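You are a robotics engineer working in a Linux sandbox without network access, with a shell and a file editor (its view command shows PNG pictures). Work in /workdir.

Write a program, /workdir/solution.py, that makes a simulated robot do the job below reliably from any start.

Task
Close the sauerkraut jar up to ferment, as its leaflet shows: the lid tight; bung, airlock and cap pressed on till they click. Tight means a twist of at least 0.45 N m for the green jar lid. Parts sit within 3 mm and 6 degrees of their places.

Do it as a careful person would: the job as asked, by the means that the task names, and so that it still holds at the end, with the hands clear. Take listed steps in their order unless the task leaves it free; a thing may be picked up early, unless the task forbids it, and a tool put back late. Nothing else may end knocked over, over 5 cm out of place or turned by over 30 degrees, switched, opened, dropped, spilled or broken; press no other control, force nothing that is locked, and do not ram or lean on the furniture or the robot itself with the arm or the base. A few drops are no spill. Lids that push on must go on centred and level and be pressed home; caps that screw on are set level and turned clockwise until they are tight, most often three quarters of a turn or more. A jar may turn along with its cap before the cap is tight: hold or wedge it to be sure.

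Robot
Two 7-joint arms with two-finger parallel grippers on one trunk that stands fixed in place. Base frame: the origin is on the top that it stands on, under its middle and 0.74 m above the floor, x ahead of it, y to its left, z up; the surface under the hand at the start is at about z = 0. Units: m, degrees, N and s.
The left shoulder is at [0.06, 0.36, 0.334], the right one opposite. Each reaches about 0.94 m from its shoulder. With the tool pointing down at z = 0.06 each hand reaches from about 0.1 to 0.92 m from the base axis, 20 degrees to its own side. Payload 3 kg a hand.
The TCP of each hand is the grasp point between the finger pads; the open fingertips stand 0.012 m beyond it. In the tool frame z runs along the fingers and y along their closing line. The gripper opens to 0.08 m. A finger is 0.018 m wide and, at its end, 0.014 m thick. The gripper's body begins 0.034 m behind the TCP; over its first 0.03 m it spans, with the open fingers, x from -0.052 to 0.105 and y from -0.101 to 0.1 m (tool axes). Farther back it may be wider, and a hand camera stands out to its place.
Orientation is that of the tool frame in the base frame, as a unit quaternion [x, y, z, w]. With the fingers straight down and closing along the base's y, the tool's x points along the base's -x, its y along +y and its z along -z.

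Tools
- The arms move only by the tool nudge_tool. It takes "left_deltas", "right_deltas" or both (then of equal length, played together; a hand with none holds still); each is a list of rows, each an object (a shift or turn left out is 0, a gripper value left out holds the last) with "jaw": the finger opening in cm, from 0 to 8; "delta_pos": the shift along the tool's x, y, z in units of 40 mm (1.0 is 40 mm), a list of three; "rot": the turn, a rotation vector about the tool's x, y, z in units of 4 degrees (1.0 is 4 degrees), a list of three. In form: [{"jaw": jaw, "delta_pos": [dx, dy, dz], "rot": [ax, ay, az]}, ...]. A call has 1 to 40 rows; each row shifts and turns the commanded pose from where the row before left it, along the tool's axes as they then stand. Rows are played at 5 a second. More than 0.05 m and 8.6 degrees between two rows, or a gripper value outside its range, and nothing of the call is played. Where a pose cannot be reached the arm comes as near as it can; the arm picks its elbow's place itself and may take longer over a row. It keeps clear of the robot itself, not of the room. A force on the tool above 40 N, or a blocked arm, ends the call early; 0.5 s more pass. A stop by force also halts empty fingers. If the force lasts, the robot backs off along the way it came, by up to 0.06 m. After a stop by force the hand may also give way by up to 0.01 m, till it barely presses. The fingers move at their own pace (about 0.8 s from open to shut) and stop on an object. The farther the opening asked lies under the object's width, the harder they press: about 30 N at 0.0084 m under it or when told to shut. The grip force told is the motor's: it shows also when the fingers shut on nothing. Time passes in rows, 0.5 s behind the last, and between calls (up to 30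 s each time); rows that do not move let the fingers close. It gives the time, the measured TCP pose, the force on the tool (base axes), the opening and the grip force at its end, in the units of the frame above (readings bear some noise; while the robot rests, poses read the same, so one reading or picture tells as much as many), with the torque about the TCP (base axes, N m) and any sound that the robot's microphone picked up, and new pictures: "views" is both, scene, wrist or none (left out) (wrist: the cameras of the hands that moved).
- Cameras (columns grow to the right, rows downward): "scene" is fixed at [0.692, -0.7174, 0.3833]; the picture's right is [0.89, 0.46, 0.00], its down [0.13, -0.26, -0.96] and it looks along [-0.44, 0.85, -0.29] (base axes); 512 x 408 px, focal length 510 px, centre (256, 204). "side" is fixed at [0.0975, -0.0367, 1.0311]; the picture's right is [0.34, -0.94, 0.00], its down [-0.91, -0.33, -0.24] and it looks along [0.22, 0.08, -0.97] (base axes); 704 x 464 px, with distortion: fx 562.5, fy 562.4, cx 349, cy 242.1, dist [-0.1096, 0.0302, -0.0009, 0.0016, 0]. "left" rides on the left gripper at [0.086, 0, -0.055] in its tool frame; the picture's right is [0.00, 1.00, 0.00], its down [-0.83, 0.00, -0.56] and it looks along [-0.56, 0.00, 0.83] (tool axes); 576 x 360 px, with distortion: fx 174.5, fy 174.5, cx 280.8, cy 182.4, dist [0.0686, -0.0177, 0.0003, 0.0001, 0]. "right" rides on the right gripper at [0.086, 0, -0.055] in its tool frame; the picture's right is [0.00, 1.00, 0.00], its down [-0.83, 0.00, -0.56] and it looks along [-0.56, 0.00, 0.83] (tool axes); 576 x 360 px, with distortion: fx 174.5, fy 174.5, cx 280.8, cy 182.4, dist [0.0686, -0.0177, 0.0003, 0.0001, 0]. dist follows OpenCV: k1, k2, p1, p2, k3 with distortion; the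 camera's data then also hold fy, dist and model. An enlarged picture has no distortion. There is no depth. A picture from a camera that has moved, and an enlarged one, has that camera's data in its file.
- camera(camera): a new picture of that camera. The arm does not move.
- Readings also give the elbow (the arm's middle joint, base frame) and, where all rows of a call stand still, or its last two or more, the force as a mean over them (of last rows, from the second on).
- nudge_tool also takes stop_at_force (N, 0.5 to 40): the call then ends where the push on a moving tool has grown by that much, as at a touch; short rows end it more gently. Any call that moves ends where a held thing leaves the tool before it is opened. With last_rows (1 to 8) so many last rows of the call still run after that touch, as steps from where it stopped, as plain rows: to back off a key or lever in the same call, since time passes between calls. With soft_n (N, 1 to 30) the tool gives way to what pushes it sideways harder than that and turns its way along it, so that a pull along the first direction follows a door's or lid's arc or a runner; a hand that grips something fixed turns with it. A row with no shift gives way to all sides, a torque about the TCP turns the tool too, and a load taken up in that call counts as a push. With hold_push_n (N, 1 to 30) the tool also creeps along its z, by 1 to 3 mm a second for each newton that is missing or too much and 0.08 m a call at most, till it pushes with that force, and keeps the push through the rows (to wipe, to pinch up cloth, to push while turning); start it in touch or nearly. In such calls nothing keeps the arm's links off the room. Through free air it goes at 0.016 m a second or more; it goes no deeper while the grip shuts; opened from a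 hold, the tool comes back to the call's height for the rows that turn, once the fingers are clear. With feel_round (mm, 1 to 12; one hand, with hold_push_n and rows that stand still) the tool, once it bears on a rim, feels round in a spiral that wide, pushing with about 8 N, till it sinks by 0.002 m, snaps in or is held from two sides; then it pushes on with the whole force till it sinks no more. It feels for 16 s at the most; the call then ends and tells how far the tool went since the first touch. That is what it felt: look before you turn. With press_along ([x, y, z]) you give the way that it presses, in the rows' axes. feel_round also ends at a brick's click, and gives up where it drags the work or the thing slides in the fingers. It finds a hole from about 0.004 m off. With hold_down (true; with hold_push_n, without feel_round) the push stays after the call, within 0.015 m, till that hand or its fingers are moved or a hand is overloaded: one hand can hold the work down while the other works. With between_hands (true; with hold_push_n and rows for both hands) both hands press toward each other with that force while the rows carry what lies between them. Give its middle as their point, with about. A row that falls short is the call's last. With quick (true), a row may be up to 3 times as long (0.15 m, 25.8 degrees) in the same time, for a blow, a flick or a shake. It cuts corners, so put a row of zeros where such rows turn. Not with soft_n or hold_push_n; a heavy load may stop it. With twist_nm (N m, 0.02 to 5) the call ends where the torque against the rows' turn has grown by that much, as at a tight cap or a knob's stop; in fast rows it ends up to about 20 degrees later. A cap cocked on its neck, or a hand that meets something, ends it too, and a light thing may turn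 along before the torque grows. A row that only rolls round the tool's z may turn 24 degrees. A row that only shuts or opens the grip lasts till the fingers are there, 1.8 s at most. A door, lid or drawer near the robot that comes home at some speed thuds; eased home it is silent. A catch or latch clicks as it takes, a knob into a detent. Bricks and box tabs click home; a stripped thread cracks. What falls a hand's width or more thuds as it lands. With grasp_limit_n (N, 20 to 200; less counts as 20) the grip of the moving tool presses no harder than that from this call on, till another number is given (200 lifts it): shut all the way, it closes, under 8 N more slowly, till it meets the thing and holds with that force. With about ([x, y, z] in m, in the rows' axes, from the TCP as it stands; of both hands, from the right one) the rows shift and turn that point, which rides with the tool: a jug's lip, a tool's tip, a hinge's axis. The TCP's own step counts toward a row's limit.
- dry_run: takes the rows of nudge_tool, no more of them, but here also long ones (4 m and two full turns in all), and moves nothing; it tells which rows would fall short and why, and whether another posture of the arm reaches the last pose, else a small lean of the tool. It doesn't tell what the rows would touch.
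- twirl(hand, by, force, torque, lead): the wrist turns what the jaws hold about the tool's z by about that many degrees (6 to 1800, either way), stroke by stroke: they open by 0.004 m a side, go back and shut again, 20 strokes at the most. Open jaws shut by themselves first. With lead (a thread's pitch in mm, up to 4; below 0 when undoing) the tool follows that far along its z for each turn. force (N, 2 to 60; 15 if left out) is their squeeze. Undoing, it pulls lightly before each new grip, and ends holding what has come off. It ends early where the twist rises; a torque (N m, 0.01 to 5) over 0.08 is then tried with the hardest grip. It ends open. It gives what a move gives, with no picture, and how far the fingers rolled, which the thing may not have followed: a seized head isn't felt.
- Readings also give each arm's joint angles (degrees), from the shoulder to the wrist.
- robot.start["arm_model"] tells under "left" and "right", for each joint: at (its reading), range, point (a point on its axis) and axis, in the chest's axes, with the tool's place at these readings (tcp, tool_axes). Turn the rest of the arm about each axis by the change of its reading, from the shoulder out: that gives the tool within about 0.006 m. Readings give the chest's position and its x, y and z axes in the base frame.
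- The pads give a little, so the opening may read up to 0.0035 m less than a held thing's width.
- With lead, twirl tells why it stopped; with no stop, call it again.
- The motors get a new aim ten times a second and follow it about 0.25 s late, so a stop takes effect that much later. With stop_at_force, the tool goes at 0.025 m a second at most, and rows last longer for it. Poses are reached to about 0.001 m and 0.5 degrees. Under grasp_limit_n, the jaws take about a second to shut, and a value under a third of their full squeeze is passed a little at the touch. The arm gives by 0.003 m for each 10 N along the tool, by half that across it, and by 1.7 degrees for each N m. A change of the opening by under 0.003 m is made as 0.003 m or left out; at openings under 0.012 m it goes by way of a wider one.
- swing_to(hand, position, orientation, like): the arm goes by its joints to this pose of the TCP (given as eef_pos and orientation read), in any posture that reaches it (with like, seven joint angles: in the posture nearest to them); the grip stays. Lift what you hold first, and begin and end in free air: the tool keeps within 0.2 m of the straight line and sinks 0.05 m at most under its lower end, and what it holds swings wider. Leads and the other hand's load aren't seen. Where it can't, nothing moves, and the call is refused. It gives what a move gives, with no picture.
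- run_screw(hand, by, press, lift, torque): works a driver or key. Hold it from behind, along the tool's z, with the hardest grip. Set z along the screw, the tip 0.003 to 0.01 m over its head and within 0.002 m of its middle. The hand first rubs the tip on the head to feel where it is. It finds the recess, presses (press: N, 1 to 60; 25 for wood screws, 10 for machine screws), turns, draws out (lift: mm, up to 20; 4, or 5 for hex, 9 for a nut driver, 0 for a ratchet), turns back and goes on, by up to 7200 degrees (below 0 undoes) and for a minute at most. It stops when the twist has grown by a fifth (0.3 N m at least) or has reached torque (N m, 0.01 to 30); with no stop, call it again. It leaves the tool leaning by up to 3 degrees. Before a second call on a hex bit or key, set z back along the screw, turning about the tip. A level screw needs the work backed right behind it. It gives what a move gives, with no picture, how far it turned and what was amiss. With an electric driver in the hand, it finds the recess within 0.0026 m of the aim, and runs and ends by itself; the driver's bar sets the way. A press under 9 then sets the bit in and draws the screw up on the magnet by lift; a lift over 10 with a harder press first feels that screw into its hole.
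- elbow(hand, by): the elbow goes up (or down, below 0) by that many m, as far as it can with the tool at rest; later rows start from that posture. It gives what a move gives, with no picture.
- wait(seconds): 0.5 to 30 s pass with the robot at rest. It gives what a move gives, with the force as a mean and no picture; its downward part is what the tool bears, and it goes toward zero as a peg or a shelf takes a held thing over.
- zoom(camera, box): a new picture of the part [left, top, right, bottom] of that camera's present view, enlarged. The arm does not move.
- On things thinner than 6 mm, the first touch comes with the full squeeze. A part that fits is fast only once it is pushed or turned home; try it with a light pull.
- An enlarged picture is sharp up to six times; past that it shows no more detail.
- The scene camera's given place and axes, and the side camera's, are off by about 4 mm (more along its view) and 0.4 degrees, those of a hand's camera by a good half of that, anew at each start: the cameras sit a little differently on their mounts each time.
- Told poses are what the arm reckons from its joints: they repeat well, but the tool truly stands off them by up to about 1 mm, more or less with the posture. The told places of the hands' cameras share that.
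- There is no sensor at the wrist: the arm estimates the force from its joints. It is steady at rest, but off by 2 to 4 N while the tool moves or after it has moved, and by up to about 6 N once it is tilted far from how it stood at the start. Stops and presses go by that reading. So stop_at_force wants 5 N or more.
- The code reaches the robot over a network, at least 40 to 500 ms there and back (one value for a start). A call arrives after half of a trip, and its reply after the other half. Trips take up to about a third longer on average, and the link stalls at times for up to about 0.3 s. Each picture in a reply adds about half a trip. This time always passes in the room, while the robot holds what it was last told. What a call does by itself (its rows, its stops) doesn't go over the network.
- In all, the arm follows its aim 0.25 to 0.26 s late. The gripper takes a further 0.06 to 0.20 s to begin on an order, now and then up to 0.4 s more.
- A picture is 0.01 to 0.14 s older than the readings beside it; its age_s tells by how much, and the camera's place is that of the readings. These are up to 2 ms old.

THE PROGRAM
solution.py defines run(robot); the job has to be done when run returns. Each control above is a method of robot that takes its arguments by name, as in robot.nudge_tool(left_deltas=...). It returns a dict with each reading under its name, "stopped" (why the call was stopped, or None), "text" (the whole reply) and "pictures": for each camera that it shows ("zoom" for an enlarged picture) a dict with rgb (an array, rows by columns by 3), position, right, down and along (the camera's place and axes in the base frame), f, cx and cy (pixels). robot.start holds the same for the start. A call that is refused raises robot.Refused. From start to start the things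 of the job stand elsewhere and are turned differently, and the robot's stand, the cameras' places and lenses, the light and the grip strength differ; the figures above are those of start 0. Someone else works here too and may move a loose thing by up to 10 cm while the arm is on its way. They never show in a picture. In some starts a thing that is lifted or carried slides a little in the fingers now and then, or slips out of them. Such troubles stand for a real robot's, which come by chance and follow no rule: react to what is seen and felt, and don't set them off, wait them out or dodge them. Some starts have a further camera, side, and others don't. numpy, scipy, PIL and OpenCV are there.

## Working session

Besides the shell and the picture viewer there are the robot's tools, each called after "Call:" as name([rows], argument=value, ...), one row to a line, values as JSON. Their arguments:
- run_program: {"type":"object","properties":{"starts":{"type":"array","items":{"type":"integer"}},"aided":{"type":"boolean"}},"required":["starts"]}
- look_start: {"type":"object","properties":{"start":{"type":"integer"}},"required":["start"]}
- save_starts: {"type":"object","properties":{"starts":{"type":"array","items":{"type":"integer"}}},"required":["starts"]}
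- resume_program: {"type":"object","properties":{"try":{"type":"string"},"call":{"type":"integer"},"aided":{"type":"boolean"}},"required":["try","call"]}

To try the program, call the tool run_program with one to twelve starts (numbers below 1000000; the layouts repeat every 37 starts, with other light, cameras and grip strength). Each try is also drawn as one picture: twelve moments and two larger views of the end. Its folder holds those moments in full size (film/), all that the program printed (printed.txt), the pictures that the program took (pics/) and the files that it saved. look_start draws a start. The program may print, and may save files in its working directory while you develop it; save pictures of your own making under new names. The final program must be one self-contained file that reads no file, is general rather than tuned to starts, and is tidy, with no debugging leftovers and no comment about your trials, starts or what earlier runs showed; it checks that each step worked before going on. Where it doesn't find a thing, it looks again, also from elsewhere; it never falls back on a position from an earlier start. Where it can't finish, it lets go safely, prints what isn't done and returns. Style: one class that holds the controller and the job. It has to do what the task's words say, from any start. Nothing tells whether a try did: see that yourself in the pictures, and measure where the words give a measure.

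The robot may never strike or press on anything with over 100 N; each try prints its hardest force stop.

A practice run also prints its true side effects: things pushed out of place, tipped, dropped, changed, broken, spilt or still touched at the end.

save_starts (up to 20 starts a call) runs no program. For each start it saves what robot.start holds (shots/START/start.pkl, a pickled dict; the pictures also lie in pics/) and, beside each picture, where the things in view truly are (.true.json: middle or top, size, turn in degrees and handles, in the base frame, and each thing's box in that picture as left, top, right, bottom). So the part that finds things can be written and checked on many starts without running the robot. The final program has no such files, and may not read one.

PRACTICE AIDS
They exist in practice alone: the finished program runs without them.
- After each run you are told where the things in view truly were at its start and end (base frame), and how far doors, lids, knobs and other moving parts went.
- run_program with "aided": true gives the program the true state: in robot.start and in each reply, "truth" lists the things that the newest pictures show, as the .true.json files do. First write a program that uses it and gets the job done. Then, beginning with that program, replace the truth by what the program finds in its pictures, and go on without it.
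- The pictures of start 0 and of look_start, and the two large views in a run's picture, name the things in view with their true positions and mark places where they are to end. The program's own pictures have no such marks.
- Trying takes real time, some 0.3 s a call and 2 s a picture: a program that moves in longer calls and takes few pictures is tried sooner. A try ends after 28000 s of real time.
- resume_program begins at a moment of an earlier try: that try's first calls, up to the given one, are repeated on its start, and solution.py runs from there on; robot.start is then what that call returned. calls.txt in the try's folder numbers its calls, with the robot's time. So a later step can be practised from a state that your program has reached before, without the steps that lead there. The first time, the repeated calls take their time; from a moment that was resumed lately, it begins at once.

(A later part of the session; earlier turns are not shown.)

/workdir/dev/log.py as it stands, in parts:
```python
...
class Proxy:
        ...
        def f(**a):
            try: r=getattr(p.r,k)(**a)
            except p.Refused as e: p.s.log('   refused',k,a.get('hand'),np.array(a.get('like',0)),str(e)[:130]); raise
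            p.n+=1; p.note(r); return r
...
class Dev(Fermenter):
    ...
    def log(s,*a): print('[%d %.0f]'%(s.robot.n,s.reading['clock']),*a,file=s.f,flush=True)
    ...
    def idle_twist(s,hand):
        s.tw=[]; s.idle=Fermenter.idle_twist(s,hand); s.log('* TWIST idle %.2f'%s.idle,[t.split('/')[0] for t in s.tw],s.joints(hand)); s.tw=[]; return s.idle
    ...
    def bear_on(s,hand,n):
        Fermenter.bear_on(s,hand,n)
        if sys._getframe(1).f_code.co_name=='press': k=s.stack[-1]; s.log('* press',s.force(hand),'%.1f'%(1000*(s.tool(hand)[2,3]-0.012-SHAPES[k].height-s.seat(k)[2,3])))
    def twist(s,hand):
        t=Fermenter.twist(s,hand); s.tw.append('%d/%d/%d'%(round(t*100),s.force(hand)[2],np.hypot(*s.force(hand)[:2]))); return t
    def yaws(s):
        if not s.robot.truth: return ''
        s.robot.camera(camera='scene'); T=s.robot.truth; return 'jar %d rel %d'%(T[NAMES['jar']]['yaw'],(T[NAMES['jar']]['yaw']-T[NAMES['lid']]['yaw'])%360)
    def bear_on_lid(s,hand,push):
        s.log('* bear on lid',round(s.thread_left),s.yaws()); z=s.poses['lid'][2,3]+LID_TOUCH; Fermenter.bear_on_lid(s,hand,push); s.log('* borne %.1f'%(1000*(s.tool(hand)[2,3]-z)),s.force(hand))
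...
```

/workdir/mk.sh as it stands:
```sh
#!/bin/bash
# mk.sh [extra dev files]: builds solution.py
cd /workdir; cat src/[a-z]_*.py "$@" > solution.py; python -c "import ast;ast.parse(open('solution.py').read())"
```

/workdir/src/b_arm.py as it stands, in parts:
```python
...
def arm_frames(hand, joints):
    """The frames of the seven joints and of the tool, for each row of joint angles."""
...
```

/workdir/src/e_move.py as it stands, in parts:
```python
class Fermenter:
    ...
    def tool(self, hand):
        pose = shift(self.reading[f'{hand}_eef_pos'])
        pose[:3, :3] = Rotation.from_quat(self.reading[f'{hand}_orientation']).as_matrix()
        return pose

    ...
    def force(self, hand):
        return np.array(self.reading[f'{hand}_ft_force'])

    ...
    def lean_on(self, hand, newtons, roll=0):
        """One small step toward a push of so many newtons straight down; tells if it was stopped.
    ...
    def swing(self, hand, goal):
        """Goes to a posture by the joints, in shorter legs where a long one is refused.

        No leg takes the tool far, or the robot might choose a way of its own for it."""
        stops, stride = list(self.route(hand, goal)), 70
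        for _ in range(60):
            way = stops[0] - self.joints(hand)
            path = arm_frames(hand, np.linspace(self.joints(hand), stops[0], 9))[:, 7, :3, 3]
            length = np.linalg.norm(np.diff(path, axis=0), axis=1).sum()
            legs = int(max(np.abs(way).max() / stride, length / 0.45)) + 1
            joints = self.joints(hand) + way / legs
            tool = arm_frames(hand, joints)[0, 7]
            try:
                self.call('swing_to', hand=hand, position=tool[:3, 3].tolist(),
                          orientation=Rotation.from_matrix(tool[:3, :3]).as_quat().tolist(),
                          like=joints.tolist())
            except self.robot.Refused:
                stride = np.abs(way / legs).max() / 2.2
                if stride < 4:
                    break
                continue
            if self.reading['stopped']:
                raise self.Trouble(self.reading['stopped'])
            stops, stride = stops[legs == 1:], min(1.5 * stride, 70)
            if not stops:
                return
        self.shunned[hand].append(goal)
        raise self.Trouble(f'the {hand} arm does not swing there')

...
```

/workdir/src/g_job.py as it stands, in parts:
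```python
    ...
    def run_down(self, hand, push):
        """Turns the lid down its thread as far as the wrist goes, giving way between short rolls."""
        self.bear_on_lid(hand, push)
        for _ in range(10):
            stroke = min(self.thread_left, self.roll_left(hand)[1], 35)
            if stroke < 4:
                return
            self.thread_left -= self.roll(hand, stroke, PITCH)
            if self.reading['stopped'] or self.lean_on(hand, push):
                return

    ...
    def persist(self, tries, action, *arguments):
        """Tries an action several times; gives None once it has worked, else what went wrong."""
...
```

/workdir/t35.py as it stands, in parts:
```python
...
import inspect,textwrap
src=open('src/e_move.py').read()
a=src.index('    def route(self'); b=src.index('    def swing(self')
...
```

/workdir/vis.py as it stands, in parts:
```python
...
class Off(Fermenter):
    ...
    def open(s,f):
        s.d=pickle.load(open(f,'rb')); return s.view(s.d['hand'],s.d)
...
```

Call:
run_program(starts=[1,163,12,58,60,62,64,66,68,70,72,73], aided=true)

```text
start 1: the program ran to its end; ended at 581 s after 450 calls; force stops 0; side effects: none; picture: runs/102_start1/film.png
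truly, at the start (base frame, m): sauerkraut jar middle [0.284, 0.055, 0.059], turned 57.0 degrees; cabbage guard middle [0.196, 0.396, 0.027], turned 123.0 degrees; stoneware weight middle [0.227, 0.227, 0.024], turned -106.0 degrees; jar seal middle [0.318, 0.462, 0.011], turned -14.0 degrees; airlock bell middle [0.264, -0.099, 0.027], turned -46.0 degrees; green jar lid middle [0.369, 0.242, 0.028], turned -88.0 degrees; rubber bung middle [0.394, -0.231, 0.013], turned 81.0 degrees; airlock body middle [0.361, -0.117, 0.027], turned -62.0 degrees; airlock cap middle [0.221, -0.205, 0.013], turned 57.0 degrees; fermenting jar leaflet middle [0.566, 0.097, 0.133], turned -93.0 degrees; airlock board middle [0.305, -0.14, 0.017], turned -90.0 degrees
truly, at the end (base frame, m): sauerkraut jar middle [0.285, 0.055, 0.059], turned 54.0 degrees; cabbage guard middle [0.285, 0.055, 0.097], turned 117.0 degrees; stoneware weight middle [0.285, 0.055, 0.098], turned -101.0 degrees; jar seal middle [0.285, 0.055, 0.117], turned -86.0 degrees; airlock bell middle [0.285, 0.056, 0.182], turned -11.0 degrees; green jar lid middle [0.285, 0.055, 0.123], turned 73.0 degrees; rubber bung middle [0.285, 0.055, 0.141], turned -58.0 degrees; airlock body middle [0.285, 0.055, 0.172], turned -86.0 degrees; airlock cap middle [0.285, 0.055, 0.207], turned 13.0 degrees
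['the fingers did not close on the bung']

start 163: the program ran to its end; ended at 768 s after 467 calls; force stops 0; side effects: none; picture: runs/102_start163/film.png
truly, at the start (base frame, m): sauerkraut jar middle [0.347, 0.014, 0.059], turned 92.0 degrees; cabbage guard middle [0.255, 0.278, 0.027], turned 151.0 degrees; stoneware weight middle [0.305, 0.163, 0.024], turned -90.0 degrees; jar seal middle [0.46, 0.302, 0.015], turned 85.0 degrees; airlock bell middle [0.306, -0.098, 0.018], turned -109.0 degrees; green jar lid middle [0.43, 0.165, 0.028], turned -90.0 degrees; rubber bung middle [0.375, -0.195, 0.022], turned 24.0 degrees; airlock body middle [0.427, -0.078, 0.018], turned -151.0 degrees; airlock cap middle [0.291, -0.218, 0.016], turned -12.0 degrees; fermenting jar leaflet middle [0.625, 0.052, 0.133], turned -90.0 degrees; airlock board middle [0.363, -0.213, 0.017], turned -77.0 degrees
truly, at the end (base frame, m): sauerkraut jar middle [0.347, 0.015, 0.059], turned 82.0 degrees; cabbage guard middle [0.346, 0.015, 0.097], turned 164.0 degrees; stoneware weight middle [0.346, 0.015, 0.098], turned -56.0 degrees; jar seal middle [0.346, 0.014, 0.117], turned 22.0 degrees; airlock bell middle [0.347, 0.015, 0.182], turned -117.0 degrees; green jar lid middle [0.347, 0.015, 0.123], turned 47.0 degrees; rubber bung middle [0.347, 0.015, 0.141], turned 103.0 degrees; airlock body middle [0.347, 0.015, 0.172], turned -177.0 degrees; airlock cap middle [0.347, 0.015, 0.207], turned 104.0 degrees
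['the fingers did not close on the bung']

start 12: the program ran to its end; ended at 557 s after 451 calls; force stops 0; side effects: none; picture: runs/102_start12/film.png
truly, at the start (base frame, m): sauerkraut jar middle [0.339, 0.093, 0.059], turned -172.0 degrees; cabbage guard middle [0.258, 0.445, 0.027], turned -177.0 degrees; stoneware weight middle [0.223, 0.28, 0.02], turned 54.0 degrees; jar seal middle [0.467, 0.471, 0.012], turned -43.0 degrees; airlock bell middle [0.421, -0.194, 0.018], turned 72.0 degrees; green jar lid middle [0.417, 0.321, 0.028], turned -180.0 degrees; rubber bung middle [0.33, -0.011, 0.022], turned 26.0 degrees; airlock body middle [0.399, -0.091, 0.027], turned -77.0 degrees; airlock cap middle [0.271, -0.02, 0.012], turned -178.0 degrees; fermenting jar leaflet middle [0.627, 0.033, 0.133], turned -92.0 degrees; airlock board middle [0.355, -0.09, 0.017], turned -90.0 degrees; jar parts board middle [0.366, 0.325, 0.005], turned -91.0 degrees
truly, at the end (base frame, m): sauerkraut jar middle [0.342, 0.092, 0.059], turned -174.0 degrees; cabbage guard middle [0.342, 0.091, 0.097], turned 135.0 degrees; stoneware weight middle [0.342, 0.091, 0.098], turned 73.0 degrees; jar seal middle [0.342, 0.092, 0.117], turned -155.0 degrees; airlock bell middle [0.342, 0.093, 0.182], turned 118.0 degrees; green jar lid middle [0.342, 0.092, 0.123], turned -38.0 degrees; rubber bung middle [0.342, 0.092, 0.141], turned 58.0 degrees; airlock body middle [0.342, 0.092, 0.172], turned -59.0 degrees; airlock cap middle [0.342, 0.092, 0.207], turned 88.0 degrees
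[]

start 58: the program ran to its end; ended at 840 s after 466 calls; force stops 0; side effects: none; picture: runs/102_start58/film.png
truly, at the start (base frame, m): sauerkraut jar middle [0.324, -0.002, 0.059], turned 117.0 degrees; cabbage guard middle [0.265, 0.324, 0.027], turned -99.0 degrees; stoneware weight middle [0.248, 0.176, 0.022], turned 137.0 degrees; jar seal middle [0.429, 0.336, 0.015], turned 130.0 degrees; airlock bell middle [0.37, -0.176, 0.027], turned -58.0 degrees; green jar lid middle [0.443, 0.172, 0.028], turned -87.0 degrees; rubber bung middle [0.448, -0.064, 0.013], turned -69.0 degrees; airlock body middle [0.368, -0.293, 0.018], turned -100.0 degrees; airlock cap middle [0.281, -0.119, 0.013], turned -150.0 degrees; fermenting jar leaflet middle [0.629, 0.022, 0.133], turned -92.0 degrees; airlock board middle [0.364, -0.184, 0.017], turned -94.0 degrees; jar parts board middle [0.38, 0.229, 0.005], turned -87.0 degrees
truly, at the end (base frame, m): sauerkraut jar middle [0.324, -0.003, 0.059], turned 115.0 degrees; cabbage guard middle [0.324, -0.003, 0.097], turned -83.0 degrees; stoneware weight middle [0.324, -0.003, 0.098], turned 75.0 degrees; jar seal middle [0.324, -0.002, 0.117], turned 72.0 degrees; airlock bell middle [0.324, -0.002, 0.182], turned -15.0 degrees; green jar lid middle [0.324, -0.003, 0.123], turned 58.0 degrees; rubber bung middle [0.324, -0.003, 0.141], turned -57.0 degrees; airlock body middle [0.324, -0.003, 0.172], turned -94.0 degrees; airlock cap middle [0.324, -0.003, 0.207], turned -66.0 degrees
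[]

start 60: the program ran to its end; ended at 752 s after 482 calls; force stops 0; side effects: none; picture: runs/102_start60/film.png
truly, at the start (base frame, m): sauerkraut jar middle [0.238, 0.002, 0.059], turned -141.0 degrees; cabbage guard middle [0.213, 0.358, 0.027], turned 171.0 degrees; stoneware weight middle [0.18, 0.164, 0.021], turned -1.0 degrees; jar seal middle [0.379, 0.386, 0.012], turned -164.0 degrees; airlock bell middle [0.338, -0.288, 0.01], turned 177.0 degrees; green jar lid middle [0.391, 0.244, 0.028], turned -119.0 degrees; rubber bung middle [0.212, -0.148, 0.013], turned -179.0 degrees; airlock body middle [0.332, -0.17, 0.027], turned -124.0 degrees; airlock cap middle [0.392, -0.22, 0.013], turned 77.0 degrees; fermenting jar leaflet middle [0.583, -0.011, 0.133], turned -90.0 degrees; jar parts board middle [0.32, 0.239, 0.005], turned -93.0 degrees; airlock board middle [0.305, -0.19, 0.017], turned -90.0 degrees
truly, at the end (base frame, m): sauerkraut jar middle [0.239, 0.001, 0.059], turned -143.0 degrees; cabbage guard middle [0.239, 0.002, 0.097], turned 123.0 degrees; stoneware weight middle [0.239, 0.002, 0.098], turned -34.0 degrees; jar seal middle [0.238, 0.001, 0.117], turned 164.0 degrees; airlock bell middle [0.238, 0.002, 0.182], turned -6.0 degrees; green jar lid middle [0.239, 0.001, 0.123], turned -3.0 degrees; rubber bung middle [0.239, 0.001, 0.141], turned 8.0 degrees; airlock body middle [0.239, 0.001, 0.172], turned -65.0 degrees; airlock cap middle [0.239, 0.001, 0.207], turned 156.0 degrees
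['the weight does not sit right in the fingers']

start 62: the program ran to its end; ended at 698 s after 454 calls; force stops 0; side effects: none; picture: runs/102_start62/film.png
truly, at the start (base frame, m): sauerkraut jar middle [0.371, 0.105, 0.059], turned -80.0 degrees; cabbage guard middle [0.272, 0.432, 0.027], turned -94.0 degrees; stoneware weight middle [0.251, 0.308, 0.024], turned 135.0 degrees; jar seal middle [0.428, 0.412, 0.015], turned -114.0 degrees; airlock bell middle [0.344, 0.004, 0.027], turned 74.0 degrees; green jar lid middle [0.397, 0.262, 0.028], turned -163.0 degrees; rubber bung middle [0.445, -0.05, 0.013], turned -25.0 degrees; airlock body middle [0.466, -0.164, 0.018], turned -14.0 degrees; airlock cap middle [0.314, -0.093, 0.016], turned -61.0 degrees; fermenting jar leaflet middle [0.624, 0.086, 0.133], turned -91.0 degrees; jar parts board middle [0.355, 0.327, 0.005], turned -97.0 degrees; airlock board middle [0.338, -0.072, 0.017], turned -97.0 degrees
truly, at the end (base frame, m): sauerkraut jar middle [0.371, 0.105, 0.059], turned -82.0 degrees; cabbage guard middle [0.371, 0.105, 0.097], turned -110.0 degrees; stoneware weight middle [0.372, 0.105, 0.098], turned 72.0 degrees; jar seal middle [0.371, 0.105, 0.117], turned 168.0 degrees; airlock bell middle [0.371, 0.105, 0.182], turned 62.0 degrees; green jar lid middle [0.371, 0.105, 0.123], turned -17.0 degrees; rubber bung middle [0.371, 0.105, 0.141], turned -22.0 degrees; airlock body middle [0.371, 0.105, 0.172], turned 138.0 degrees; airlock cap middle [0.371, 0.105, 0.207], turned -23.0 degrees
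[]

start 64: the program ran to its end; ended at 687 s after 461 calls; force stops 1, the hardest at 40 N; side effects: none; picture: runs/102_start64/film.png
truly, at the start (base frame, m): sauerkraut jar middle [0.302, 0.001, 0.059], turned 166.0 degrees; cabbage guard middle [0.411, 0.411, 0.018], turned 116.0 degrees; stoneware weight middle [0.295, 0.221, 0.024], turned -23.0 degrees; jar seal middle [0.43, 0.29, 0.015], turned -90.0 degrees; airlock bell middle [0.262, -0.267, 0.018], turned -177.0 degrees; green jar lid middle [0.43, 0.165, 0.028], turned -90.0 degrees; rubber bung middle [0.375, -0.151, 0.022], turned 45.0 degrees; airlock body middle [0.456, -0.127, 0.021], turned -23.0 degrees; airlock cap middle [0.282, -0.193, 0.016], turned 21.0 degrees; fermenting jar leaflet middle [0.628, -0.005, 0.133], turned -93.0 degrees; jar parts board middle [0.37, 0.225, 0.005], turned -90.0 degrees; airlock board middle [0.355, -0.19, 0.017], turned -90.0 degrees
truly, at the end (base frame, m): sauerkraut jar middle [0.303, 0.001, 0.059], turned 166.0 degrees; cabbage guard middle [0.303, 0.0, 0.097], turned 41.0 degrees; stoneware weight middle [0.303, 0.001, 0.098], turned 125.0 degrees; jar seal middle [0.303, 0.001, 0.117], turned -171.0 degrees; airlock bell middle [0.302, 0.001, 0.182], turned 145.0 degrees; green jar lid middle [0.303, 0.001, 0.123], turned 68.0 degrees; rubber bung middle [0.303, 0.001, 0.141], turned 49.0 degrees; airlock body middle [0.303, 0.001, 0.172], turned -33.0 degrees; airlock cap middle [0.303, 0.001, 0.207], turned 155.0 degrees
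[]

start 66: the program ran to its end; ended at 907 s after 564 calls; force stops 0; side effects: none; picture: runs/102_start66/film.png
truly, at the start (base frame, m): sauerkraut jar middle [0.349, 0.097, 0.059], turned -14.0 degrees; cabbage guard middle [0.292, 0.472, 0.023], turned 81.0 degrees; stoneware weight middle [0.252, 0.349, 0.024], turned -16.0 degrees; jar seal middle [0.487, 0.458, 0.011], turned -8.0 degrees; airlock bell middle [0.271, 0.015, 0.01], turned 21.0 degrees; green jar lid middle [0.425, 0.314, 0.028], turned 160.0 degrees; rubber bung middle [0.298, -0.079, 0.022], turned 150.0 degrees; airlock body middle [0.416, -0.168, 0.026], turned -51.0 degrees; airlock cap middle [0.275, -0.158, 0.013], turned 52.0 degrees; fermenting jar leaflet middle [0.63, 0.172, 0.133], turned -93.0 degrees; jar parts board middle [0.37, 0.325, 0.005], turned -90.0 degrees; airlock board middle [0.355, -0.09, 0.017], turned -90.0 degrees
truly, at the end (base frame, m): sauerkraut jar middle [0.35, 0.097, 0.059], turned -15.0 degrees; cabbage guard middle [0.351, 0.097, 0.097], turned 121.0 degrees; stoneware weight middle [0.35, 0.097, 0.098], turned -65.0 degrees; jar seal middle [0.351, 0.097, 0.117], turned -114.0 degrees; airlock bell middle [0.351, 0.097, 0.182], turned -4.0 degrees; green jar lid middle [0.35, 0.097, 0.123], turned -65.0 degrees; rubber bung middle [0.35, 0.097, 0.141], turned 153.0 degrees; airlock body middle [0.35, 0.097, 0.172], turned -42.0 degrees; airlock cap middle [0.35, 0.097, 0.207], turned 10.0 degrees
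['the guard is not where it was', 'the right arm does not swing there']

start 68: the program ran to its end; ended at 563 s after 440 calls; force stops 0; side effects: none; picture: runs/102_start68/film.png
truly, at the start (base frame, m): sauerkraut jar middle [0.286, 0.112, 0.059], turned -82.0 degrees; cabbage guard middle [0.238, 0.432, 0.027], turned -64.0 degrees; stoneware weight middle [0.27, 0.324, 0.024], turned -81.0 degrees; jar seal middle [0.362, 0.462, 0.015], turned -97.0 degrees; airlock bell middle [0.402, -0.211, 0.01], turned -147.0 degrees; green jar lid middle [0.397, 0.302, 0.028], turned 7.0 degrees; rubber bung middle [0.32, -0.1, 0.022], turned -121.0 degrees; airlock body middle [0.309, 0.041, 0.018], turned -114.0 degrees; airlock cap middle [0.361, -0.024, 0.013], turned 134.0 degrees; fermenting jar leaflet middle [0.578, 0.079, 0.133], turned -89.0 degrees; airlock board middle [0.32, -0.109, 0.017], turned -96.0 degrees; jar parts board middle [0.306, 0.344, 0.005], turned -84.0 degrees
truly, at the end (base frame, m): sauerkraut jar middle [0.286, 0.112, 0.059], turned -83.0 degrees; cabbage guard middle [0.286, 0.111, 0.097], turned -81.0 degrees; stoneware weight middle [0.286, 0.111, 0.098], turned -66.0 degrees; jar seal middle [0.287, 0.112, 0.117], turned -160.0 degrees; airlock bell middle [0.286, 0.111, 0.182], turned 5.0 degrees; green jar lid middle [0.286, 0.112, 0.123], turned 155.0 degrees; rubber bung middle [0.286, 0.112, 0.141], turned -83.0 degrees; airlock body middle [0.286, 0.112, 0.172], turned 62.0 degrees; airlock cap middle [0.286, 0.112, 0.207], turned 132.0 degrees
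[]

start 70: the program ran to its end; ended at 600 s after 460 calls; force stops 0; side effects: none; picture: runs/102_start70/film.png
truly, at the start (base frame, m): sauerkraut jar middle [0.261, 0.049, 0.059], turned 64.0 degrees; cabbage guard middle [0.231, 0.396, 0.027], turned -13.0 degrees; stoneware weight middle [0.216, 0.295, 0.024], turned -93.0 degrees; jar seal middle [0.412, 0.413, 0.015], turned 156.0 degrees; airlock bell middle [0.215, -0.138, 0.018], turned -110.0 degrees; green jar lid middle [0.394, 0.253, 0.028], turned -90.0 degrees; rubber bung middle [0.316, -0.143, 0.022], turned 173.0 degrees; airlock body middle [0.397, -0.215, 0.026], turned -31.0 degrees; airlock cap middle [0.376, -0.066, 0.012], turned -69.0 degrees; fermenting jar leaflet middle [0.584, 0.102, 0.133], turned -90.0 degrees; airlock board middle [0.314, -0.163, 0.017], turned -84.0 degrees; jar parts board middle [0.334, 0.313, 0.005], turned -90.0 degrees
truly, at the end (base frame, m): sauerkraut jar middle [0.261, 0.049, 0.059], turned 63.0 degrees; cabbage guard middle [0.261, 0.049, 0.097], turned -70.0 degrees; stoneware weight middle [0.261, 0.049, 0.098], turned -74.0 degrees; jar seal middle [0.262, 0.048, 0.117], turned 68.0 degrees; airlock bell middle [0.261, 0.049, 0.182], turned 20.0 degrees; green jar lid middle [0.261, 0.049, 0.123], turned 31.0 degrees; rubber bung middle [0.261, 0.049, 0.141], turned -128.0 degrees; airlock body middle [0.261, 0.049, 0.172], turned -14.0 degrees; airlock cap middle [0.261, 0.049, 0.207], turned -66.0 degrees
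[]

start 72: the program ran to its end; ended at 598 s after 452 calls; force stops 0; side effects: none; picture: runs/102_start72/film.png
truly, at the start (base frame, m): sauerkraut jar middle [0.39, -0.03, 0.059], turned -88.0 degrees; cabbage guard middle [0.274, 0.363, 0.027], turned 16.0 degrees; stoneware weight middle [0.238, 0.203, 0.024], turned 122.0 degrees; jar seal middle [0.469, 0.322, 0.013], turned 138.0 degrees; airlock bell middle [0.378, -0.256, 0.027], turned -96.0 degrees; green jar lid middle [0.397, 0.171, 0.028], turned -95.0 degrees; rubber bung middle [0.268, -0.126, 0.013], turned -20.0 degrees; airlock body middle [0.341, -0.181, 0.027], turned 174.0 degrees; airlock cap middle [0.283, -0.233, 0.012], turned -175.0 degrees; fermenting jar leaflet middle [0.631, -0.012, 0.133], turned -89.0 degrees; airlock board middle [0.381, -0.205, 0.017], turned -102.0 degrees; jar parts board middle [0.343, 0.236, 0.005], turned -95.0 degrees
truly, at the end (base frame, m): sauerkraut jar middle [0.391, -0.03, 0.059], turned -90.0 degrees; cabbage guard middle [0.391, -0.03, 0.097], turned 35.0 degrees; stoneware weight middle [0.391, -0.029, 0.098], turned 175.0 degrees; jar seal middle [0.391, -0.031, 0.117], turned 115.0 degrees; airlock bell middle [0.391, -0.03, 0.182], turned -71.0 degrees; green jar lid middle [0.391, -0.03, 0.123], turned 61.0 degrees; rubber bung middle [0.391, -0.03, 0.141], turned -4.0 degrees; airlock body middle [0.391, -0.03, 0.172], turned -76.0 degrees; airlock cap middle [0.391, -0.03, 0.207], turned 123.0 degrees
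[]

start 73: the program ran to its end; ended at 644 s after 443 calls; force stops 0; side effects: none; picture: runs/102_start73/film.png
truly, at the start (base frame, m): sauerkraut jar middle [0.421, 0.048, 0.059], turned -3.0 degrees; cabbage guard middle [0.253, 0.397, 0.027], turned -84.0 degrees; stoneware weight middle [0.228, 0.249, 0.021], turned 94.0 degrees; jar seal middle [0.514, 0.388, 0.011], turned -36.0 degrees; airlock bell middle [0.352, -0.157, 0.027], turned 151.0 degrees; green jar lid middle [0.349, 0.23, 0.028], turned 96.0 degrees; rubber bung middle [0.287, -0.046, 0.013], turned 59.0 degrees; airlock body middle [0.559, -0.228, 0.018], turned -9.0 degrees; airlock cap middle [0.291, -0.22, 0.016], turned -164.0 degrees; fermenting jar leaflet middle [0.618, 0.066, 0.133], turned -87.0 degrees; jar parts board middle [0.366, 0.286, 0.005], turned -92.0 degrees; airlock board middle [0.352, -0.168, 0.017], turned -86.0 degrees
truly, at the end (base frame, m): sauerkraut jar middle [0.421, 0.048, 0.059], turned -3.0 degrees; cabbage guard middle [0.422, 0.048, 0.097], turned -89.0 degrees; stoneware weight middle [0.422, 0.048, 0.098], turned 160.0 degrees; jar seal middle [0.422, 0.048, 0.117], turned -122.0 degrees; airlock bell middle [0.42, 0.048, 0.182], turned -165.0 degrees; green jar lid middle [0.421, 0.048, 0.123], turned -72.0 degrees; rubber bung middle [0.421, 0.048, 0.141], turned 59.0 degrees; airlock body middle [0.421, 0.048, 0.172], turned 133.0 degrees; airlock cap middle [0.421, 0.048, 0.207], turned -38.0 degrees
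[]
```

```bash
cd /workdir && ./sm 102 230 | grep -v "TWIST idle\|refused"; grep -H "GUARD" runs/102*/log.txt | cut -c1-100; grep -h "run down" runs/102*/log.txt | cut -c1-150
```

```text
## 102_start1
[266 322] * TWIST True 8 16/24/2 32/24/2 26/24/2 60/26/0 64/23/0 59/26/0 74/27/2 75/24/1 z 139.1 jar 55 rel 342
[288 349] !! MOVED bung [0.394, -0.231, 0.013] 0 -> [0.326, -0.26, 0.011] 68
[291 357] * TROUBLE Trouble('the fingers did not close on the bung') 
[450 581] FINAL guard [ 0  0 97] t0 weight [ 0  0 98] t0 seal [  0   0 117] t0 lid [  0   0 123] t0 bung [  0   0 141] t0 body [  0   0 172] t0 bell [  0   1 182] t0 cap [  0   0 207] t0
## 102_start12
[102 130] * centred weight [0.  0.4 0.9] true [0. 0.] 0
[279 326] * TWIST True 9 8/23/3 15/24/3 16/23/3 6/22/0 26/24/1 42/24/1 42/24/1 58/24/0 61/25/0 z 139.0 jar -174 rel 224
[451 557] FINAL guard [ 0 -1 97] t0 weight [ 0 -1 98] t0 seal [  0   0 117] t0 lid [  0   0 123] t0 bung [  0   0 141] t0 body [  0   0 172] t0 bell [  0   1 182] t0 cap [  0   0 207] t0
## 102_start163
[276 430] * TWIST True 20 14/23/0 41/24/1 69/24/1 59/24/1 70/26/2 67/23/2 79/26/2 76/26/2 67/24/1 72/23/0 71/25/1 75/26/1 68/23/2 78/27/3 68/25/0 63/23/1 70/26/1 71/26/1 z 139.3 jar 83 rel 35
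[299 471] !! MOVED bung [0.375, -0.195, 0.022] 0 -> [0.372, -0.253, 0.022] 0
[302 480] * TROUBLE Trouble('the fingers did not close on the bung') 
[466 767] FINAL guard [-1  0 97] t0 weight [-1  0 98] t0 seal [ -1  -1 117] t0 lid [  0   0 123] t0 bung [  0   0 141] t0 body [  0   0 172] t0 bell [  0   0 182] t0 cap [  0   0 207] t0
## 102_start58
[270 441] * TWIST True 9 -7/24/1 0/23/1 4/24/1 19/25/1 43/25/0 59/25/0 64/26/1 67/26/1 71/26/1 z 139.3 jar 115 rel 57
[289 473] * LAY ANEW bung
[303 537] !! MOVED bung [0.362, -0.419, 0.026] 105 -> [0.351, -0.416, 0.012] 90
[465 839] FINAL guard [ 0  0 97] t0 weight [ 0  0 98] t0 seal [  0   1 117] t0 lid [  0   0 123] t0 bung [  0   0 141] t0 body [  0   0 172] t0 bell [  0   1 182] t0 cap [  0   0 207] t0
## 102_start60
[76 114] * centred guard [0.3 0.2 0.3] true [0. 0.] 0
[91 142] * TROUBLE Trouble('the weight does not sit right in the fingers') 
[125 199] * centred weight [-0.1  0.7  0.7] true [0. 1.] 0
[303 451] * TWIST True 7 14/25/1 41/25/1 36/26/1 75/26/2 70/26/2 77/23/2 86/25/2 z 139.4 jar -143 rel 220
[481 751] FINAL guard [ 0  1 97] t0 weight [ 0  1 98] t0 seal [ -1   0 117] t0 lid [  0   0 123] t0 bung [  0   0 141] t0 body [  0   0 172] t0 bell [ -1   1 182] t0 cap [  0   0 207] t0
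## 102_start62
[267 388] * TWIST True 9 39/22/1 40/25/1 42/25/1 48/25/3 63/25/2 69/25/2 85/25/1 92/25/2 100/24/1 z 139.4 jar -82 rel 295
[454 697] FINAL guard [ 0  0 97] t0 weight [ 1  0 98] t0 seal [  0   0 117] t0 lid [  0   0 123] t0 bung [  0   0 141] t0 body [  0   0 172] t0 bell [  0   0 182] t0 cap [  0   0 207] t0
## 102_start64
[145 225]     left {} stopped in row 2 (left hand): the force on the tool passed its limit a [] F [-2.6  0.5 -1.7] T [-0.29, -0.05, 0.16] at [301.    1.3 135.2]
[284 412] * TWIST True 7 36/23/2 29/23/1 23/22/4 38/25/1 66/25/1 75/26/1 112/27/2 z 139.2 jar 166 rel 97
[458 686] FINAL guard [ 0 -1 97] t0 weight [ 0  0 98] t0 seal [  0   0 117] t0 lid [  0   0 123] t0 bung [  0   0 141] t0 body [  0   0 172] t0 bell [ -1   0 182] t0 cap [  0   0 207] t0
## 102_start66
[40 51] !! MOVED guard [0.292, 0.472, 0.023] 9 -> [0.317, 0.532, 0.018] 0
[42 54] * TROUBLE Trouble('the guard is not where it was') 
[126 194] * centred weight [0.1 0.  1. ] true [0. 0.] 0
[301 423] * TWIST True 8 19/25/2 33/23/1 17/24/0 21/23/0 38/23/0 49/23/0 65/27/1 69/26/1 z 139.2 jar -15 rel 49
[377 572] * TROUBLE Trouble('the right arm does not swing there') 
[465 712] * LAY ANEW bell
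[482 778] !! MOVED bell [0.422, -0.279, 0.022] 90 -> [0.399, -0.253, 0.01] 90
[563 906] FINAL guard [ 1  0 97] t0 weight [ 0  0 98] t0 seal [  1   0 117] t0 lid [  0   0 123] t0 bung [  0   0 141] t0 body [  0   0 172] t0 bell [  1   0 182] t0 cap [  0   0 207] t0
## 102_start68
[261 308] * TWIST True 7 11/25/2 11/24/0 42/25/1 42/25/1 65/25/1 75/25/2 84/25/3 z 138.9 jar -83 rel 122
[440 563] FINAL guard [ 0 -1 97] t0 weight [ 0 -1 98] t0 seal [  1   0 117] t0 lid [  0   0 123] t0 bung [  0   0 141] t0 body [  0   0 172] t0 bell [  0  -1 182] t0 cap [  0   0 207] t0
## 102_start70
[81 106] * centred guard [-0.1  0.3  0.2] true [0. 1.] 0
[288 362] * TWIST True 8 12/25/2 25/24/0 29/24/0 42/26/1 41/23/0 53/26/0 57/27/1 74/24/3 z 139.3 jar 63 rel 32
[459 599] FINAL guard [ 0  0 97] t0 weight [ 0  0 98] t0 seal [  1  -1 117] t0 lid [  0   0 123] t0 bung [  0   0 141] t0 body [  0   0 172] t0 bell [  0   0 182] t0 cap [  0   0 207] t0
## 102_start72
[97 129] * centred weight [-0.2  0.9  0.7] true [0. 0.] 0
[277 343] * TWIST True 6 14/23/1 27/22/2 49/26/1 68/22/0 75/23/1 84/23/0 z 139.4 jar -89 rel 210
[452 598] FINAL guard [ 0  0 97] t0 weight [ 0  1 98] t0 seal [  0  -1 117] t0 lid [  0   0 123] t0 bung [  0   0 141] t0 body [  0   0 172] t0 bell [  0   0 182] t0 cap [  0   0 207] t0
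## 102_start73
[270 377] * TWIST True 9 30/24/4 28/24/4 30/25/2 29/24/1 45/25/1 51/25/1 56/24/1 70/25/2 85/24/0 z 139.2 jar -3 rel 68
[441 644] FINAL guard [ 1  0 97] t0 weight [ 1  0 98] t0 seal [  1   0 117] t0 lid [  0   0 123] t0 bung [  0   0 141] t0 body [  0   0 172] t0 bell [ -1   0 182] t0 cap [  0   0 207] t0
runs/102_start12/log.txt:[83 108] !! GUARD [ 0. -2.]
runs/102_start12/log.txt:[164 204] !! GUARD [1. 0.]
runs/102_start60/log.txt:[56 85] !! GUARD [-2. -1.]
runs/102_start60/log.txt:[69 106] !! GUARD [0. 0.]
runs/102_start70/log.txt:[62 84] !! GUARD [-2.  1.]
runs/102_start70/log.txt:[74 100] !! GUARD [0. 1.]
[190 243] * run down 230 6/13/3 -1/14/2 7/11/3 4/14/2 5/13/5 0/14/1 -9/17/3 -2/15/4 -13/16/4 jar 57 rel 104
[227 284] * run down 0 7/12/2 -17/14/5 -3/16/6 -8/16/6 -5/14/6 2/16/4 -1/14/4 jar 57 rel 335
[201 245] * run down 234 -20/13/2 -7/12/1 -11/13/3 10/15/3 19/13/1 -2/17/3 0/13/1 -11/16/4 -16/14/4 jar -173 rel 342
[240 289] * run down 0 -10/14/3 -13/14/4 -6/14/2 -3/16/6 -2/15/2 0/15/2 14/14/3 jar -173 rel 215
[185 302] * run down 231 8/14/2 5/13/1 5/13/2 -5/17/2 -14/15/2 -6/13/2 4/15/2 -5/15/3 -2/14/1 jar 92 rel 156
[225 362] * run down 0 -2/15/2 16/16/2 -5/16/2 -2/16/2 -8/15/5 3/16/3 3/14/1 jar 92 rel 27
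[190 322] * run down 230 -7/12/2 -19/10/4 5/17/2 -19/14/3 5/15/3 -14/14/2 -3/18/0 9/13/1 8/12/2 jar 117 rel 178
[229 383] * run down 0 5/15/3 -3/15/1 -6/15/0 -4/18/4 -7/17/4 -6/17/8 3/17/6 jar 117 rel 48
[226 348] * run down 234 17/11/0 15/11/3 15/13/1 31/13/0 10/14/3 7/16/2 12/15/3 4/14/2 5/14/1 jar -141 rel 342
[264 402] * run down 0 18/11/2 7/15/5 11/18/8 11/16/7 29/14/5 8/17/6 5/12/4 jar -141 rel 215
[190 286] * run down 237 26/13/2 8/13/1 17/14/1 37/14/0 16/15/2 20/15/0 23/13/0 27/18/1 27/14/2 jar -80 rel 53
[228 340] * run down 0 27/12/3 19/14/3 18/11/1 13/18/4 6/15/5 11/14/5 -3/13/2 jar -80 rel 286
[205 310] * run down 234 23/9/0 6/14/1 18/13/2 2/13/1 7/13/2 32/14/3 24/16/1 21/13/0 12/13/2 jar 166 rel 217
[244 364] * run down 0 10/14/1 8/15/2 13/15/3 14/15/5 14/16/4 8/15/3 18/17/3 jar 166 rel 91
[225 329] * run down 234 -2/13/3 -8/13/0 1/14/0 -21/13/1 -6/16/0 -2/15/1 5/15/3 -4/12/0 3/15/0 jar -14 rel 170
[262 378] * run down 0 4/12/1 2/15/4 5/15/1 0/15/3 -4/15/4 -7/14/0 -12/13/2 jar -14 rel 43
[186 230] * run down 215 -9/12/1 -4/11/1 -4/16/3 -1/16/4 0/13/2 1/17/2 -3/17/3 -2/12/0 0/13/1 7/14/0 jar -82 rel 261
[223 272] * run down 0 2/13/3 2/11/3 5/15/3 -1/15/0 -4/16/3 1/16/3 9/16/4 jar -82 rel 115
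[208 275] * run down 229 8/13/2 -1/13/4 6/11/2 -5/15/3 -14/13/1 -6/12/1 -10/14/1 -7/13/2 16/14/1 jar 64 rel 157
[248 322] * run down 0 3/16/8 -4/14/3 3/16/7 -3/17/4 1/15/5 -5/17/7 2/14/6 jar 64 rel 25
[202 262] * run down 203 20/13/2 9/12/5 2/17/2 12/14/3 16/18/1 10/15/4 13/16/3 21/16/3 16/17/5 1/13/2 jar -89 rel 0
[239 305] * run down 0 12/13/0 11/16/4 8/17/4 25/15/5 17/15/4 4/15/4 jar -89 rel 203
[192 281] * run down 227 12/13/2 17/15/6 9/16/6 15/14/2 22/15/3 6/14/2 19/16/6 12/14/0 31/16/2 jar -3 rel 195
[232 334] * run down 0 21/12/0 33/17/1 5/13/1 28/17/3 12/14/2 15/16/2 -1/15/1 jar -3 rel 61
```

```bash
cd /workdir && python - <<'EOF'
import glob,re,numpy as np
for d in sorted(glob.glob('runs/10[12]_*')):
    L=open(d+'/log.txt').read()
    idle=float(re.findall(r'TWIST idle (-?[\d.]+)',L)[-1]); m=re.findall(r'TWIST True (\d+) (.*) z .* rel (\d+)',L)[-1]
    t=np.array([int(x.split('/')[0]) for x in m[1].split()])/100-idle
    print(d[5:].ljust(14),'idle %5.2f'%idle,'n',m[0].rjust(2),'rel',m[2].rjust(3),' '.join('%4.2f'%x for x in t))
EOF
./lg 102_start64 220 | sed -n '/=== add seal/,/=== add lid/p'; ./lg 102_start66 200 | grep -B14 -A6 "does not swing"
```

```text
101_start1     idle -0.11 n  7 rel 338 0.17 0.19 0.17 0.17 0.52 0.67 0.87
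101_start11    idle  0.04 n 11 rel  12 0.27 0.24 0.25 0.25 0.35 0.25 0.30 0.43 0.49 0.71 0.74
101_start12    idle -0.04 n 16 rel 208 0.17 0.13 0.32 0.32 0.51 0.57 0.62 0.52 0.58 0.55 0.41 0.51 0.48 0.54 0.58 0.57
101_start129   idle -0.06 n  6 rel 355 0.04 0.11 0.19 0.57 0.73 0.77
101_start130   idle  0.16 n  7 rel 282 0.05 -0.05 0.08 0.38 0.55 0.76 0.70
101_start134   idle  0.09 n  7 rel 222 0.09 0.15 0.39 0.52 0.61 0.72 0.75
101_start161   idle  0.05 n  6 rel 308 0.10 0.11 0.41 0.58 0.76 0.65
101_start163   idle -0.02 n 10 rel  36 0.28 0.21 0.25 0.25 0.31 0.35 0.48 0.58 0.69 0.84
101_start169   idle -0.12 n 12 rel  81 0.13 0.17 0.19 0.15 0.11 0.18 0.21 0.41 0.53 0.58 0.68 0.78
101_start17    idle  0.02 n  8 rel  19 0.17 0.24 0.32 0.28 0.34 0.61 0.76 0.77
101_start22    idle -0.03 n  6 rel 171 0.16 0.12 0.50 0.49 0.68 0.73
101_start5     idle  0.00 n 12 rel 183 0.28 0.28 0.21 0.24 0.26 0.19 0.28 0.46 0.45 0.58 0.83 0.78
102_start1     idle  0.07 n  8 rel 342 0.09 0.25 0.19 0.53 0.57 0.52 0.67 0.68
102_start12    idle -0.10 n  9 rel 224 0.18 0.25 0.26 0.16 0.36 0.52 0.52 0.68 0.71
102_start163   idle  0.19 n 20 rel  35 -0.05 0.22 0.50 0.40 0.51 0.48 0.60 0.57 0.48 0.53 0.52 0.56 0.49 0.59 0.49 0.44 0.51 0.52
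102_start58    idle  0.02 n  9 rel  57 -0.09 -0.02 0.02 0.17 0.41 0.57 0.62 0.65 0.69
102_start60    idle  0.16 n  7 rel 220 -0.02 0.25 0.20 0.59 0.54 0.61 0.70
102_start62    idle  0.22 n  9 rel 295 0.17 0.18 0.20 0.26 0.41 0.47 0.63 0.70 0.78
102_start64    idle  0.08 n  7 rel  97 0.28 0.21 0.15 0.30 0.58 0.67 1.04
102_start66    idle -0.03 n  8 rel  49 0.22 0.36 0.20 0.24 0.41 0.52 0.68 0.72
102_start68    idle  0.08 n  7 rel 122 0.03 0.03 0.34 0.34 0.57 0.67 0.76
102_start70    idle -0.03 n  8 rel  32 0.15 0.28 0.32 0.45 0.44 0.56 0.60 0.77
102_start72    idle  0.13 n  6 rel 210 0.01 0.14 0.36 0.55 0.62 0.71
102_start73    idle  0.00 n  9 rel  68 0.30 0.28 0.30 0.29 0.45 0.51 0.56 0.70 0.85
[105 166] === add seal
[108 170] v41 inspect seal OK sup 0.91 fill 0.14 at [429.  289.8  14.4] tilt 0.3 err [-1.  -0.2 -0.6] 0 0.3s
[108 170] take seal left tcp [-41.6  -1.9  16. ] tilt 0 open 0.0205 [  6.2   5.3  -0.7 156.6  -0.3  18.4 -32. ]
[111 174] v42 take seal OK sup 0.93 fill 0.04 at [429.1 289.2  14.5] tilt 0.3 err [-0.9 -0.8 -0.5] 0 0.1s
[115 183]   shut 0.008 30.1
[116 184] held 0.008 30.0
[120 190] v43 check_load seal OK sup 0.87 fill -0.08 at [301.5   1.1 151.7] tilt 0.0 err [-1.5  0.1 -0.3] 0 0.4s
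[120 190]   in hand moved [-0.6 -0.2 -0.1] [ 0.1 -0.1  0. ]
[121 190] v44 check_host jar OK sup 0.77 fill -0.70 at [301.5   1.8  58.7] tilt 0.2 err [-0.5  0.8 -0.3] 0 0.1s
[124 197]     left {'stop_at_force': 6} stopped in row 5  F F [-1.6 -0.6 -2.1] T [-0.05, 0.14, 0.29] at [338.6 -17.9 131.5]
[124 197] * let go [0.4 5.2 0.5]
[130 204] v45 check_host jar OK sup 0.67 fill -0.76 at [301.9   1.8  58.5] tilt 0.2 err [-0.1  0.8 -0.5] 0 0.1s
[131 204] v46 seen_on_seat seal OK sup 0.95 fill 0.33 at [301.9   1.4 121.6] tilt 0.7 err [-1.1  0.4 -0.4] 0 0.2s
[131 204] * off seat seal True [0.1 5.1 0.5]
[141 220] * press [-2.9  0.4 25.6] 0.5
[145 225]     left {} stopped in row 2  hand): the force on the tool passed its limit a F [-2.6  0.5 -1.7] T [-0.29, -0.05, 0.16] at [301.    1.3 135.2]
[147 227] now guard [ 1  0 97] t0 weight [ 1  0 98] t0 seal [  1   0 117] t0
[147 227] === add lid
[270 387] v56 check_host jar OK sup 0.92 fill -0.86 at [350.8  97.1  59.5] tilt 0.3 err [0.8 0.1 0.5] 0 0.1s
[271 387] v57 seen_on_seat lid OK sup 0.90 fill 0.73 at [350.6  97.  123.4] tilt 0.5 err [ 0.6  0.  -0.6] 0 0.2s
[271 387] * off seat lid True [ 0.2 -0.6  0.5]
[283 403] * TWIST idle -0.03 ['1', '-6', '-2', '0', '1', '-9', '-5', '-2'] [ 44.6  -8.   -2.6 157.4  -1.   30.6  -6.3]
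[284 403] * bear on lid 0 jar -14 rel 43
[292 413] * borne 1.9 [-2.5  0.7 25.2]
[301 423] * TWIST True 8 19/25/2 33/23/1 17/24/0 21/23/0 38/23/0 49/23/0 65/27/1 69/26/1 z 139.2 jar -15 rel 49
[310 433] v58 check_host jar OK sup 0.90 fill -0.82 at [349.9  97.3  59.2] tilt 0.3 err [-0.1  0.3  0.2] 0 0.1s
[311 433] v59 seen_on_seat lid OK sup 0.88 fill 0.70 at [349.8  97.2 123.5] tilt 0.3 err [-0.2  0.2  0.5] 0 0.2s
[311 433] * off seat lid True [ 0.2 -0.2  0.5]
[311 433] now guard [ 1  0 97] t0 weight [ 0  0 98] t0 lid [  0   0 123] t0
[311 433] === add bung
[317 445] v60 inspect bung OK sup 0.90 fill 0.75 at [297.  -78.7  22.6] tilt 0.1 err [-1.   0.3  0.6] 0 1.0s
[317 445] take bung right tcp [ 0.  0. 25.] tilt 0 open 0.0378 [ 90.4  -0.5 -40.8 161.9  -0.9  18.5  -2. ]
[377 572] * TROUBLE Trouble('the right arm does not swing there') 
[377 572] === add bung
[380 575] v61 inspect bung OK sup 0.88 fill 0.79 at [296.9 -79.6  22.7] tilt 0.2 err [-1.1 -0.6  0.7] 0 1.1s
[380 575] take bung right tcp [ 0.  0. 25.] tilt 0 open 0.0378 [ 10.7  -0.6  39.4 162.    0.8  18.6 -50. ]
[383 582] v62 take bung OK sup 0.87 fill 0.83 at [297.  -79.6  22.6] tilt 0.1 err [-1.  -0.6  0.6] 0 0.1s
[387 592]   shut 0.0185 17.6
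[388 594] held 0.0187 17.2
```

```bash
cd /workdir && awk '$1>=316 && $1<=326' runs/102_start66/swings.txt; python - <<'EOF'
import glob,re,numpy as np
for d in sorted(glob.glob('runs/09[34]_*')+glob.glob('runs/102_*')):
    L=open(d+'/log.txt').read()
    try:
        r0=re.findall(r'lid 540 jar -?\d+ rel (\d+)',L); idle=float(re.findall(r'TWIST idle (-?[\d.]+)',L)[-1]); m=re.findall(r'TWIST True (\d+) (.*) z (.*)',L)[-1]
    except IndexError: continue
    r1=re.findall(r'rel (\d+)',m[2])
    print(d[5:].ljust(14),(int(r1[0])-int(r0[0]))%360+360 if r0 and r1 else '',' '.join('%.2f@%s'%(int(x.split('/')[0])/100-idle,x.split('/')[1]) for x in m[1].split()[:9]))
EOF
```

```text
318 right [ 52.2  -0.7  -2.2 159.6  -1.4  26.1  -5. ] [ 14.1  -0.9  36.2 159.6   0.1  26.1  -6. ]
319 right [ 52.2  -0.7  -2.3 160.8  -0.4  22.3  -4. ] [ 14.2  -1.   36.2 160.9   0.9  22.3  -5. ]
320 right [ 52.3  -0.7  -2.3 161.4   0.   20.4  -3.5] [ 14.2  -1.   36.2 161.4   2.   20.7  -5. ]
321 right [ 52.3  -0.7  -2.3 161.7   0.6  19.6  -3.5] [ 14.2  -0.8  36.2 161.7   1.6  19.5  -4.2]
322 right [ 52.3  -0.6  -2.3 161.8   0.4  19.   -3.1] [ 14.2  -0.8  36.2 161.7   1.6  19.5  -4.2]
323 right [ 52.3  -0.6  -2.3 161.8   0.4  19.   -3.1] [ 14.2  -0.8  36.2 161.7   1.6  19.5  -4.2]
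324 right [ 52.3  -0.6  -2.3 161.8   0.4  19.   -3.1] [ 14.2  -0.8  36.2 161.7   1.6  19.5  -4.2]
325 right [ 52.3  -0.6  -2.3 161.8   0.4  19.   -3.1] [ 14.2  -0.8  36.2 161.7   1.6  19.5  -4.2]
326 right [ 52.3  -0.6  -2.3 161.8   0.4  19.   -3.1] [ 14.2  -0.8  36.2 161.7   1.6  19.5  -4.2]
093_start130    0.17@10 0.44@9 0.27@18 0.39@19 0.62@21 0.68@22 0.71@25
093_start134    0.09@11 0.40@10 0.20@16 0.26@21 0.42@23 0.66@23 0.79@23
093_start15     0.49@19 0.59@21 0.62@22 0.28@25 0.61@23 0.38@23 0.30@24 0.73@24 0.34@26
093_start26     0.19@10 0.41@10 0.35@13 0.33@17 0.49@19 0.58@21 0.71@23 0.65@23
094_start129    -0.01@11 0.11@13 0.14@13 0.01@13 0.13@12 0.20@12 0.14@12 0.32@13 0.34@18
094_start130    0.01@13 -0.09@13 0.25@14 0.30@15 0.44@20 0.60@23 0.67@24 0.42@23 0.75@24
094_start134    0.03@11 0.10@11 0.40@10 0.41@18 0.65@20 0.29@25 0.47@21 0.72@23 0.70@24
094_start15     -0.01@14 0.29@14 0.38@18 0.32@21 0.23@22 0.38@23 0.43@22 0.52@23 0.54@25
094_start26     -0.07@13 0.05@11 0.47@12 0.47@16 0.64@18 0.50@19 0.74@22
094_start42     0.51@13 0.05@20 0.49@20 0.24@22 0.50@26 0.50@25 0.74@25 0.64@28
102_start1     547 0.09@24 0.25@24 0.19@24 0.53@26 0.57@23 0.52@26 0.67@27 0.68@24
102_start12    546 0.18@23 0.25@24 0.26@23 0.16@22 0.36@24 0.52@24 0.52@24 0.68@24 0.71@25
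102_start163   546 -0.05@23 0.22@24 0.50@24 0.40@24 0.51@26 0.48@23 0.60@26 0.57@26 0.48@24
102_start58    546 -0.09@24 -0.02@23 0.02@24 0.17@25 0.41@25 0.57@25 0.62@26 0.65@26 0.69@26
102_start60    545 -0.02@25 0.25@25 0.20@26 0.59@26 0.54@26 0.61@23 0.70@25
102_start62    546 0.17@22 0.18@25 0.20@25 0.26@25 0.41@25 0.47@25 0.63@25 0.70@25 0.78@24
102_start64    546 0.28@23 0.21@23 0.15@22 0.30@25 0.58@25 0.67@26 1.04@27
102_start66    546 0.22@25 0.36@23 0.20@24 0.24@23 0.41@23 0.52@23 0.68@27 0.72@26
102_start68    546 0.03@25 0.03@24 0.34@25 0.34@25 0.57@25 0.67@25 0.76@25
102_start70    547 0.15@25 0.28@24 0.32@24 0.45@26 0.44@23 0.56@26 0.60@27 0.77@24
102_start72    547 0.01@23 0.14@22 0.36@26 0.55@22 0.62@23 0.71@23
102_start73    545 0.30@24 0.28@24 0.30@25 0.29@24 0.45@25 0.51@25 0.56@24 0.70@25 0.85@24
```

```bash
cd /workdir && python - <<'EOF'
p='src/e_move.py'; s=open(p).read()
def rep(a,b):
    global s
    assert s.count(a)==1,(a,s.count(a)); s=s.replace(a,b)
rep('''            stops, stride = stops[legs == 1:], min(1.5 * stride, 70)
''','''            there = np.allclose(self.tool(hand), arm_frames(hand, stops[0])[0, 7], atol=0.02)
            stops, stride = stops[legs == 1 or there:], min(1.5 * stride, 70)
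''')
open(p,'w').write(s)
p='src/g_job.py'; s=open(p).read()
rep('"""Turns the lid down its thread as far as the wrist goes, giving way between short rolls."""','"""Turns the lid down its thread as far as the wrist goes, giving way between rolls."""')
open(p,'w').write(s)
EOF
cat > dev/x5.py <<'EOF'
THREAD=516
def TT(s,hand,push):
    idle=s.idle_twist(hand); s.bear_on_lid(hand,12); out=[]
    for p,n in ((12,8),(24,8),(29,8),(24,16),(24,12),(29,14)):
        s.bear_on(hand,p); s.lean_on(hand,p); t=[]; f=[]
        for i in range(n):
            s.lean_on(hand,p,0.8); t.append(s.twist(hand)-idle); f.append(s.force(hand)[2])
        s.log('@',p,'mean %.2f sd %.2f F %.1f'%(np.mean(t[2:]),np.std(t[2:]),np.mean(f[2:])),' '.join('%.2f'%x for x in t),s.yaws())
    return True
Dev.twist_tight=TT
def MAIN(s):
    s.persist(2,s.survey)
    for k in ('guard','weight','seal','lid'): s.persist(6,s.add,k)
EOF
./mk.sh dev/log.py dev/x5.py
```

```text
(no output)
```

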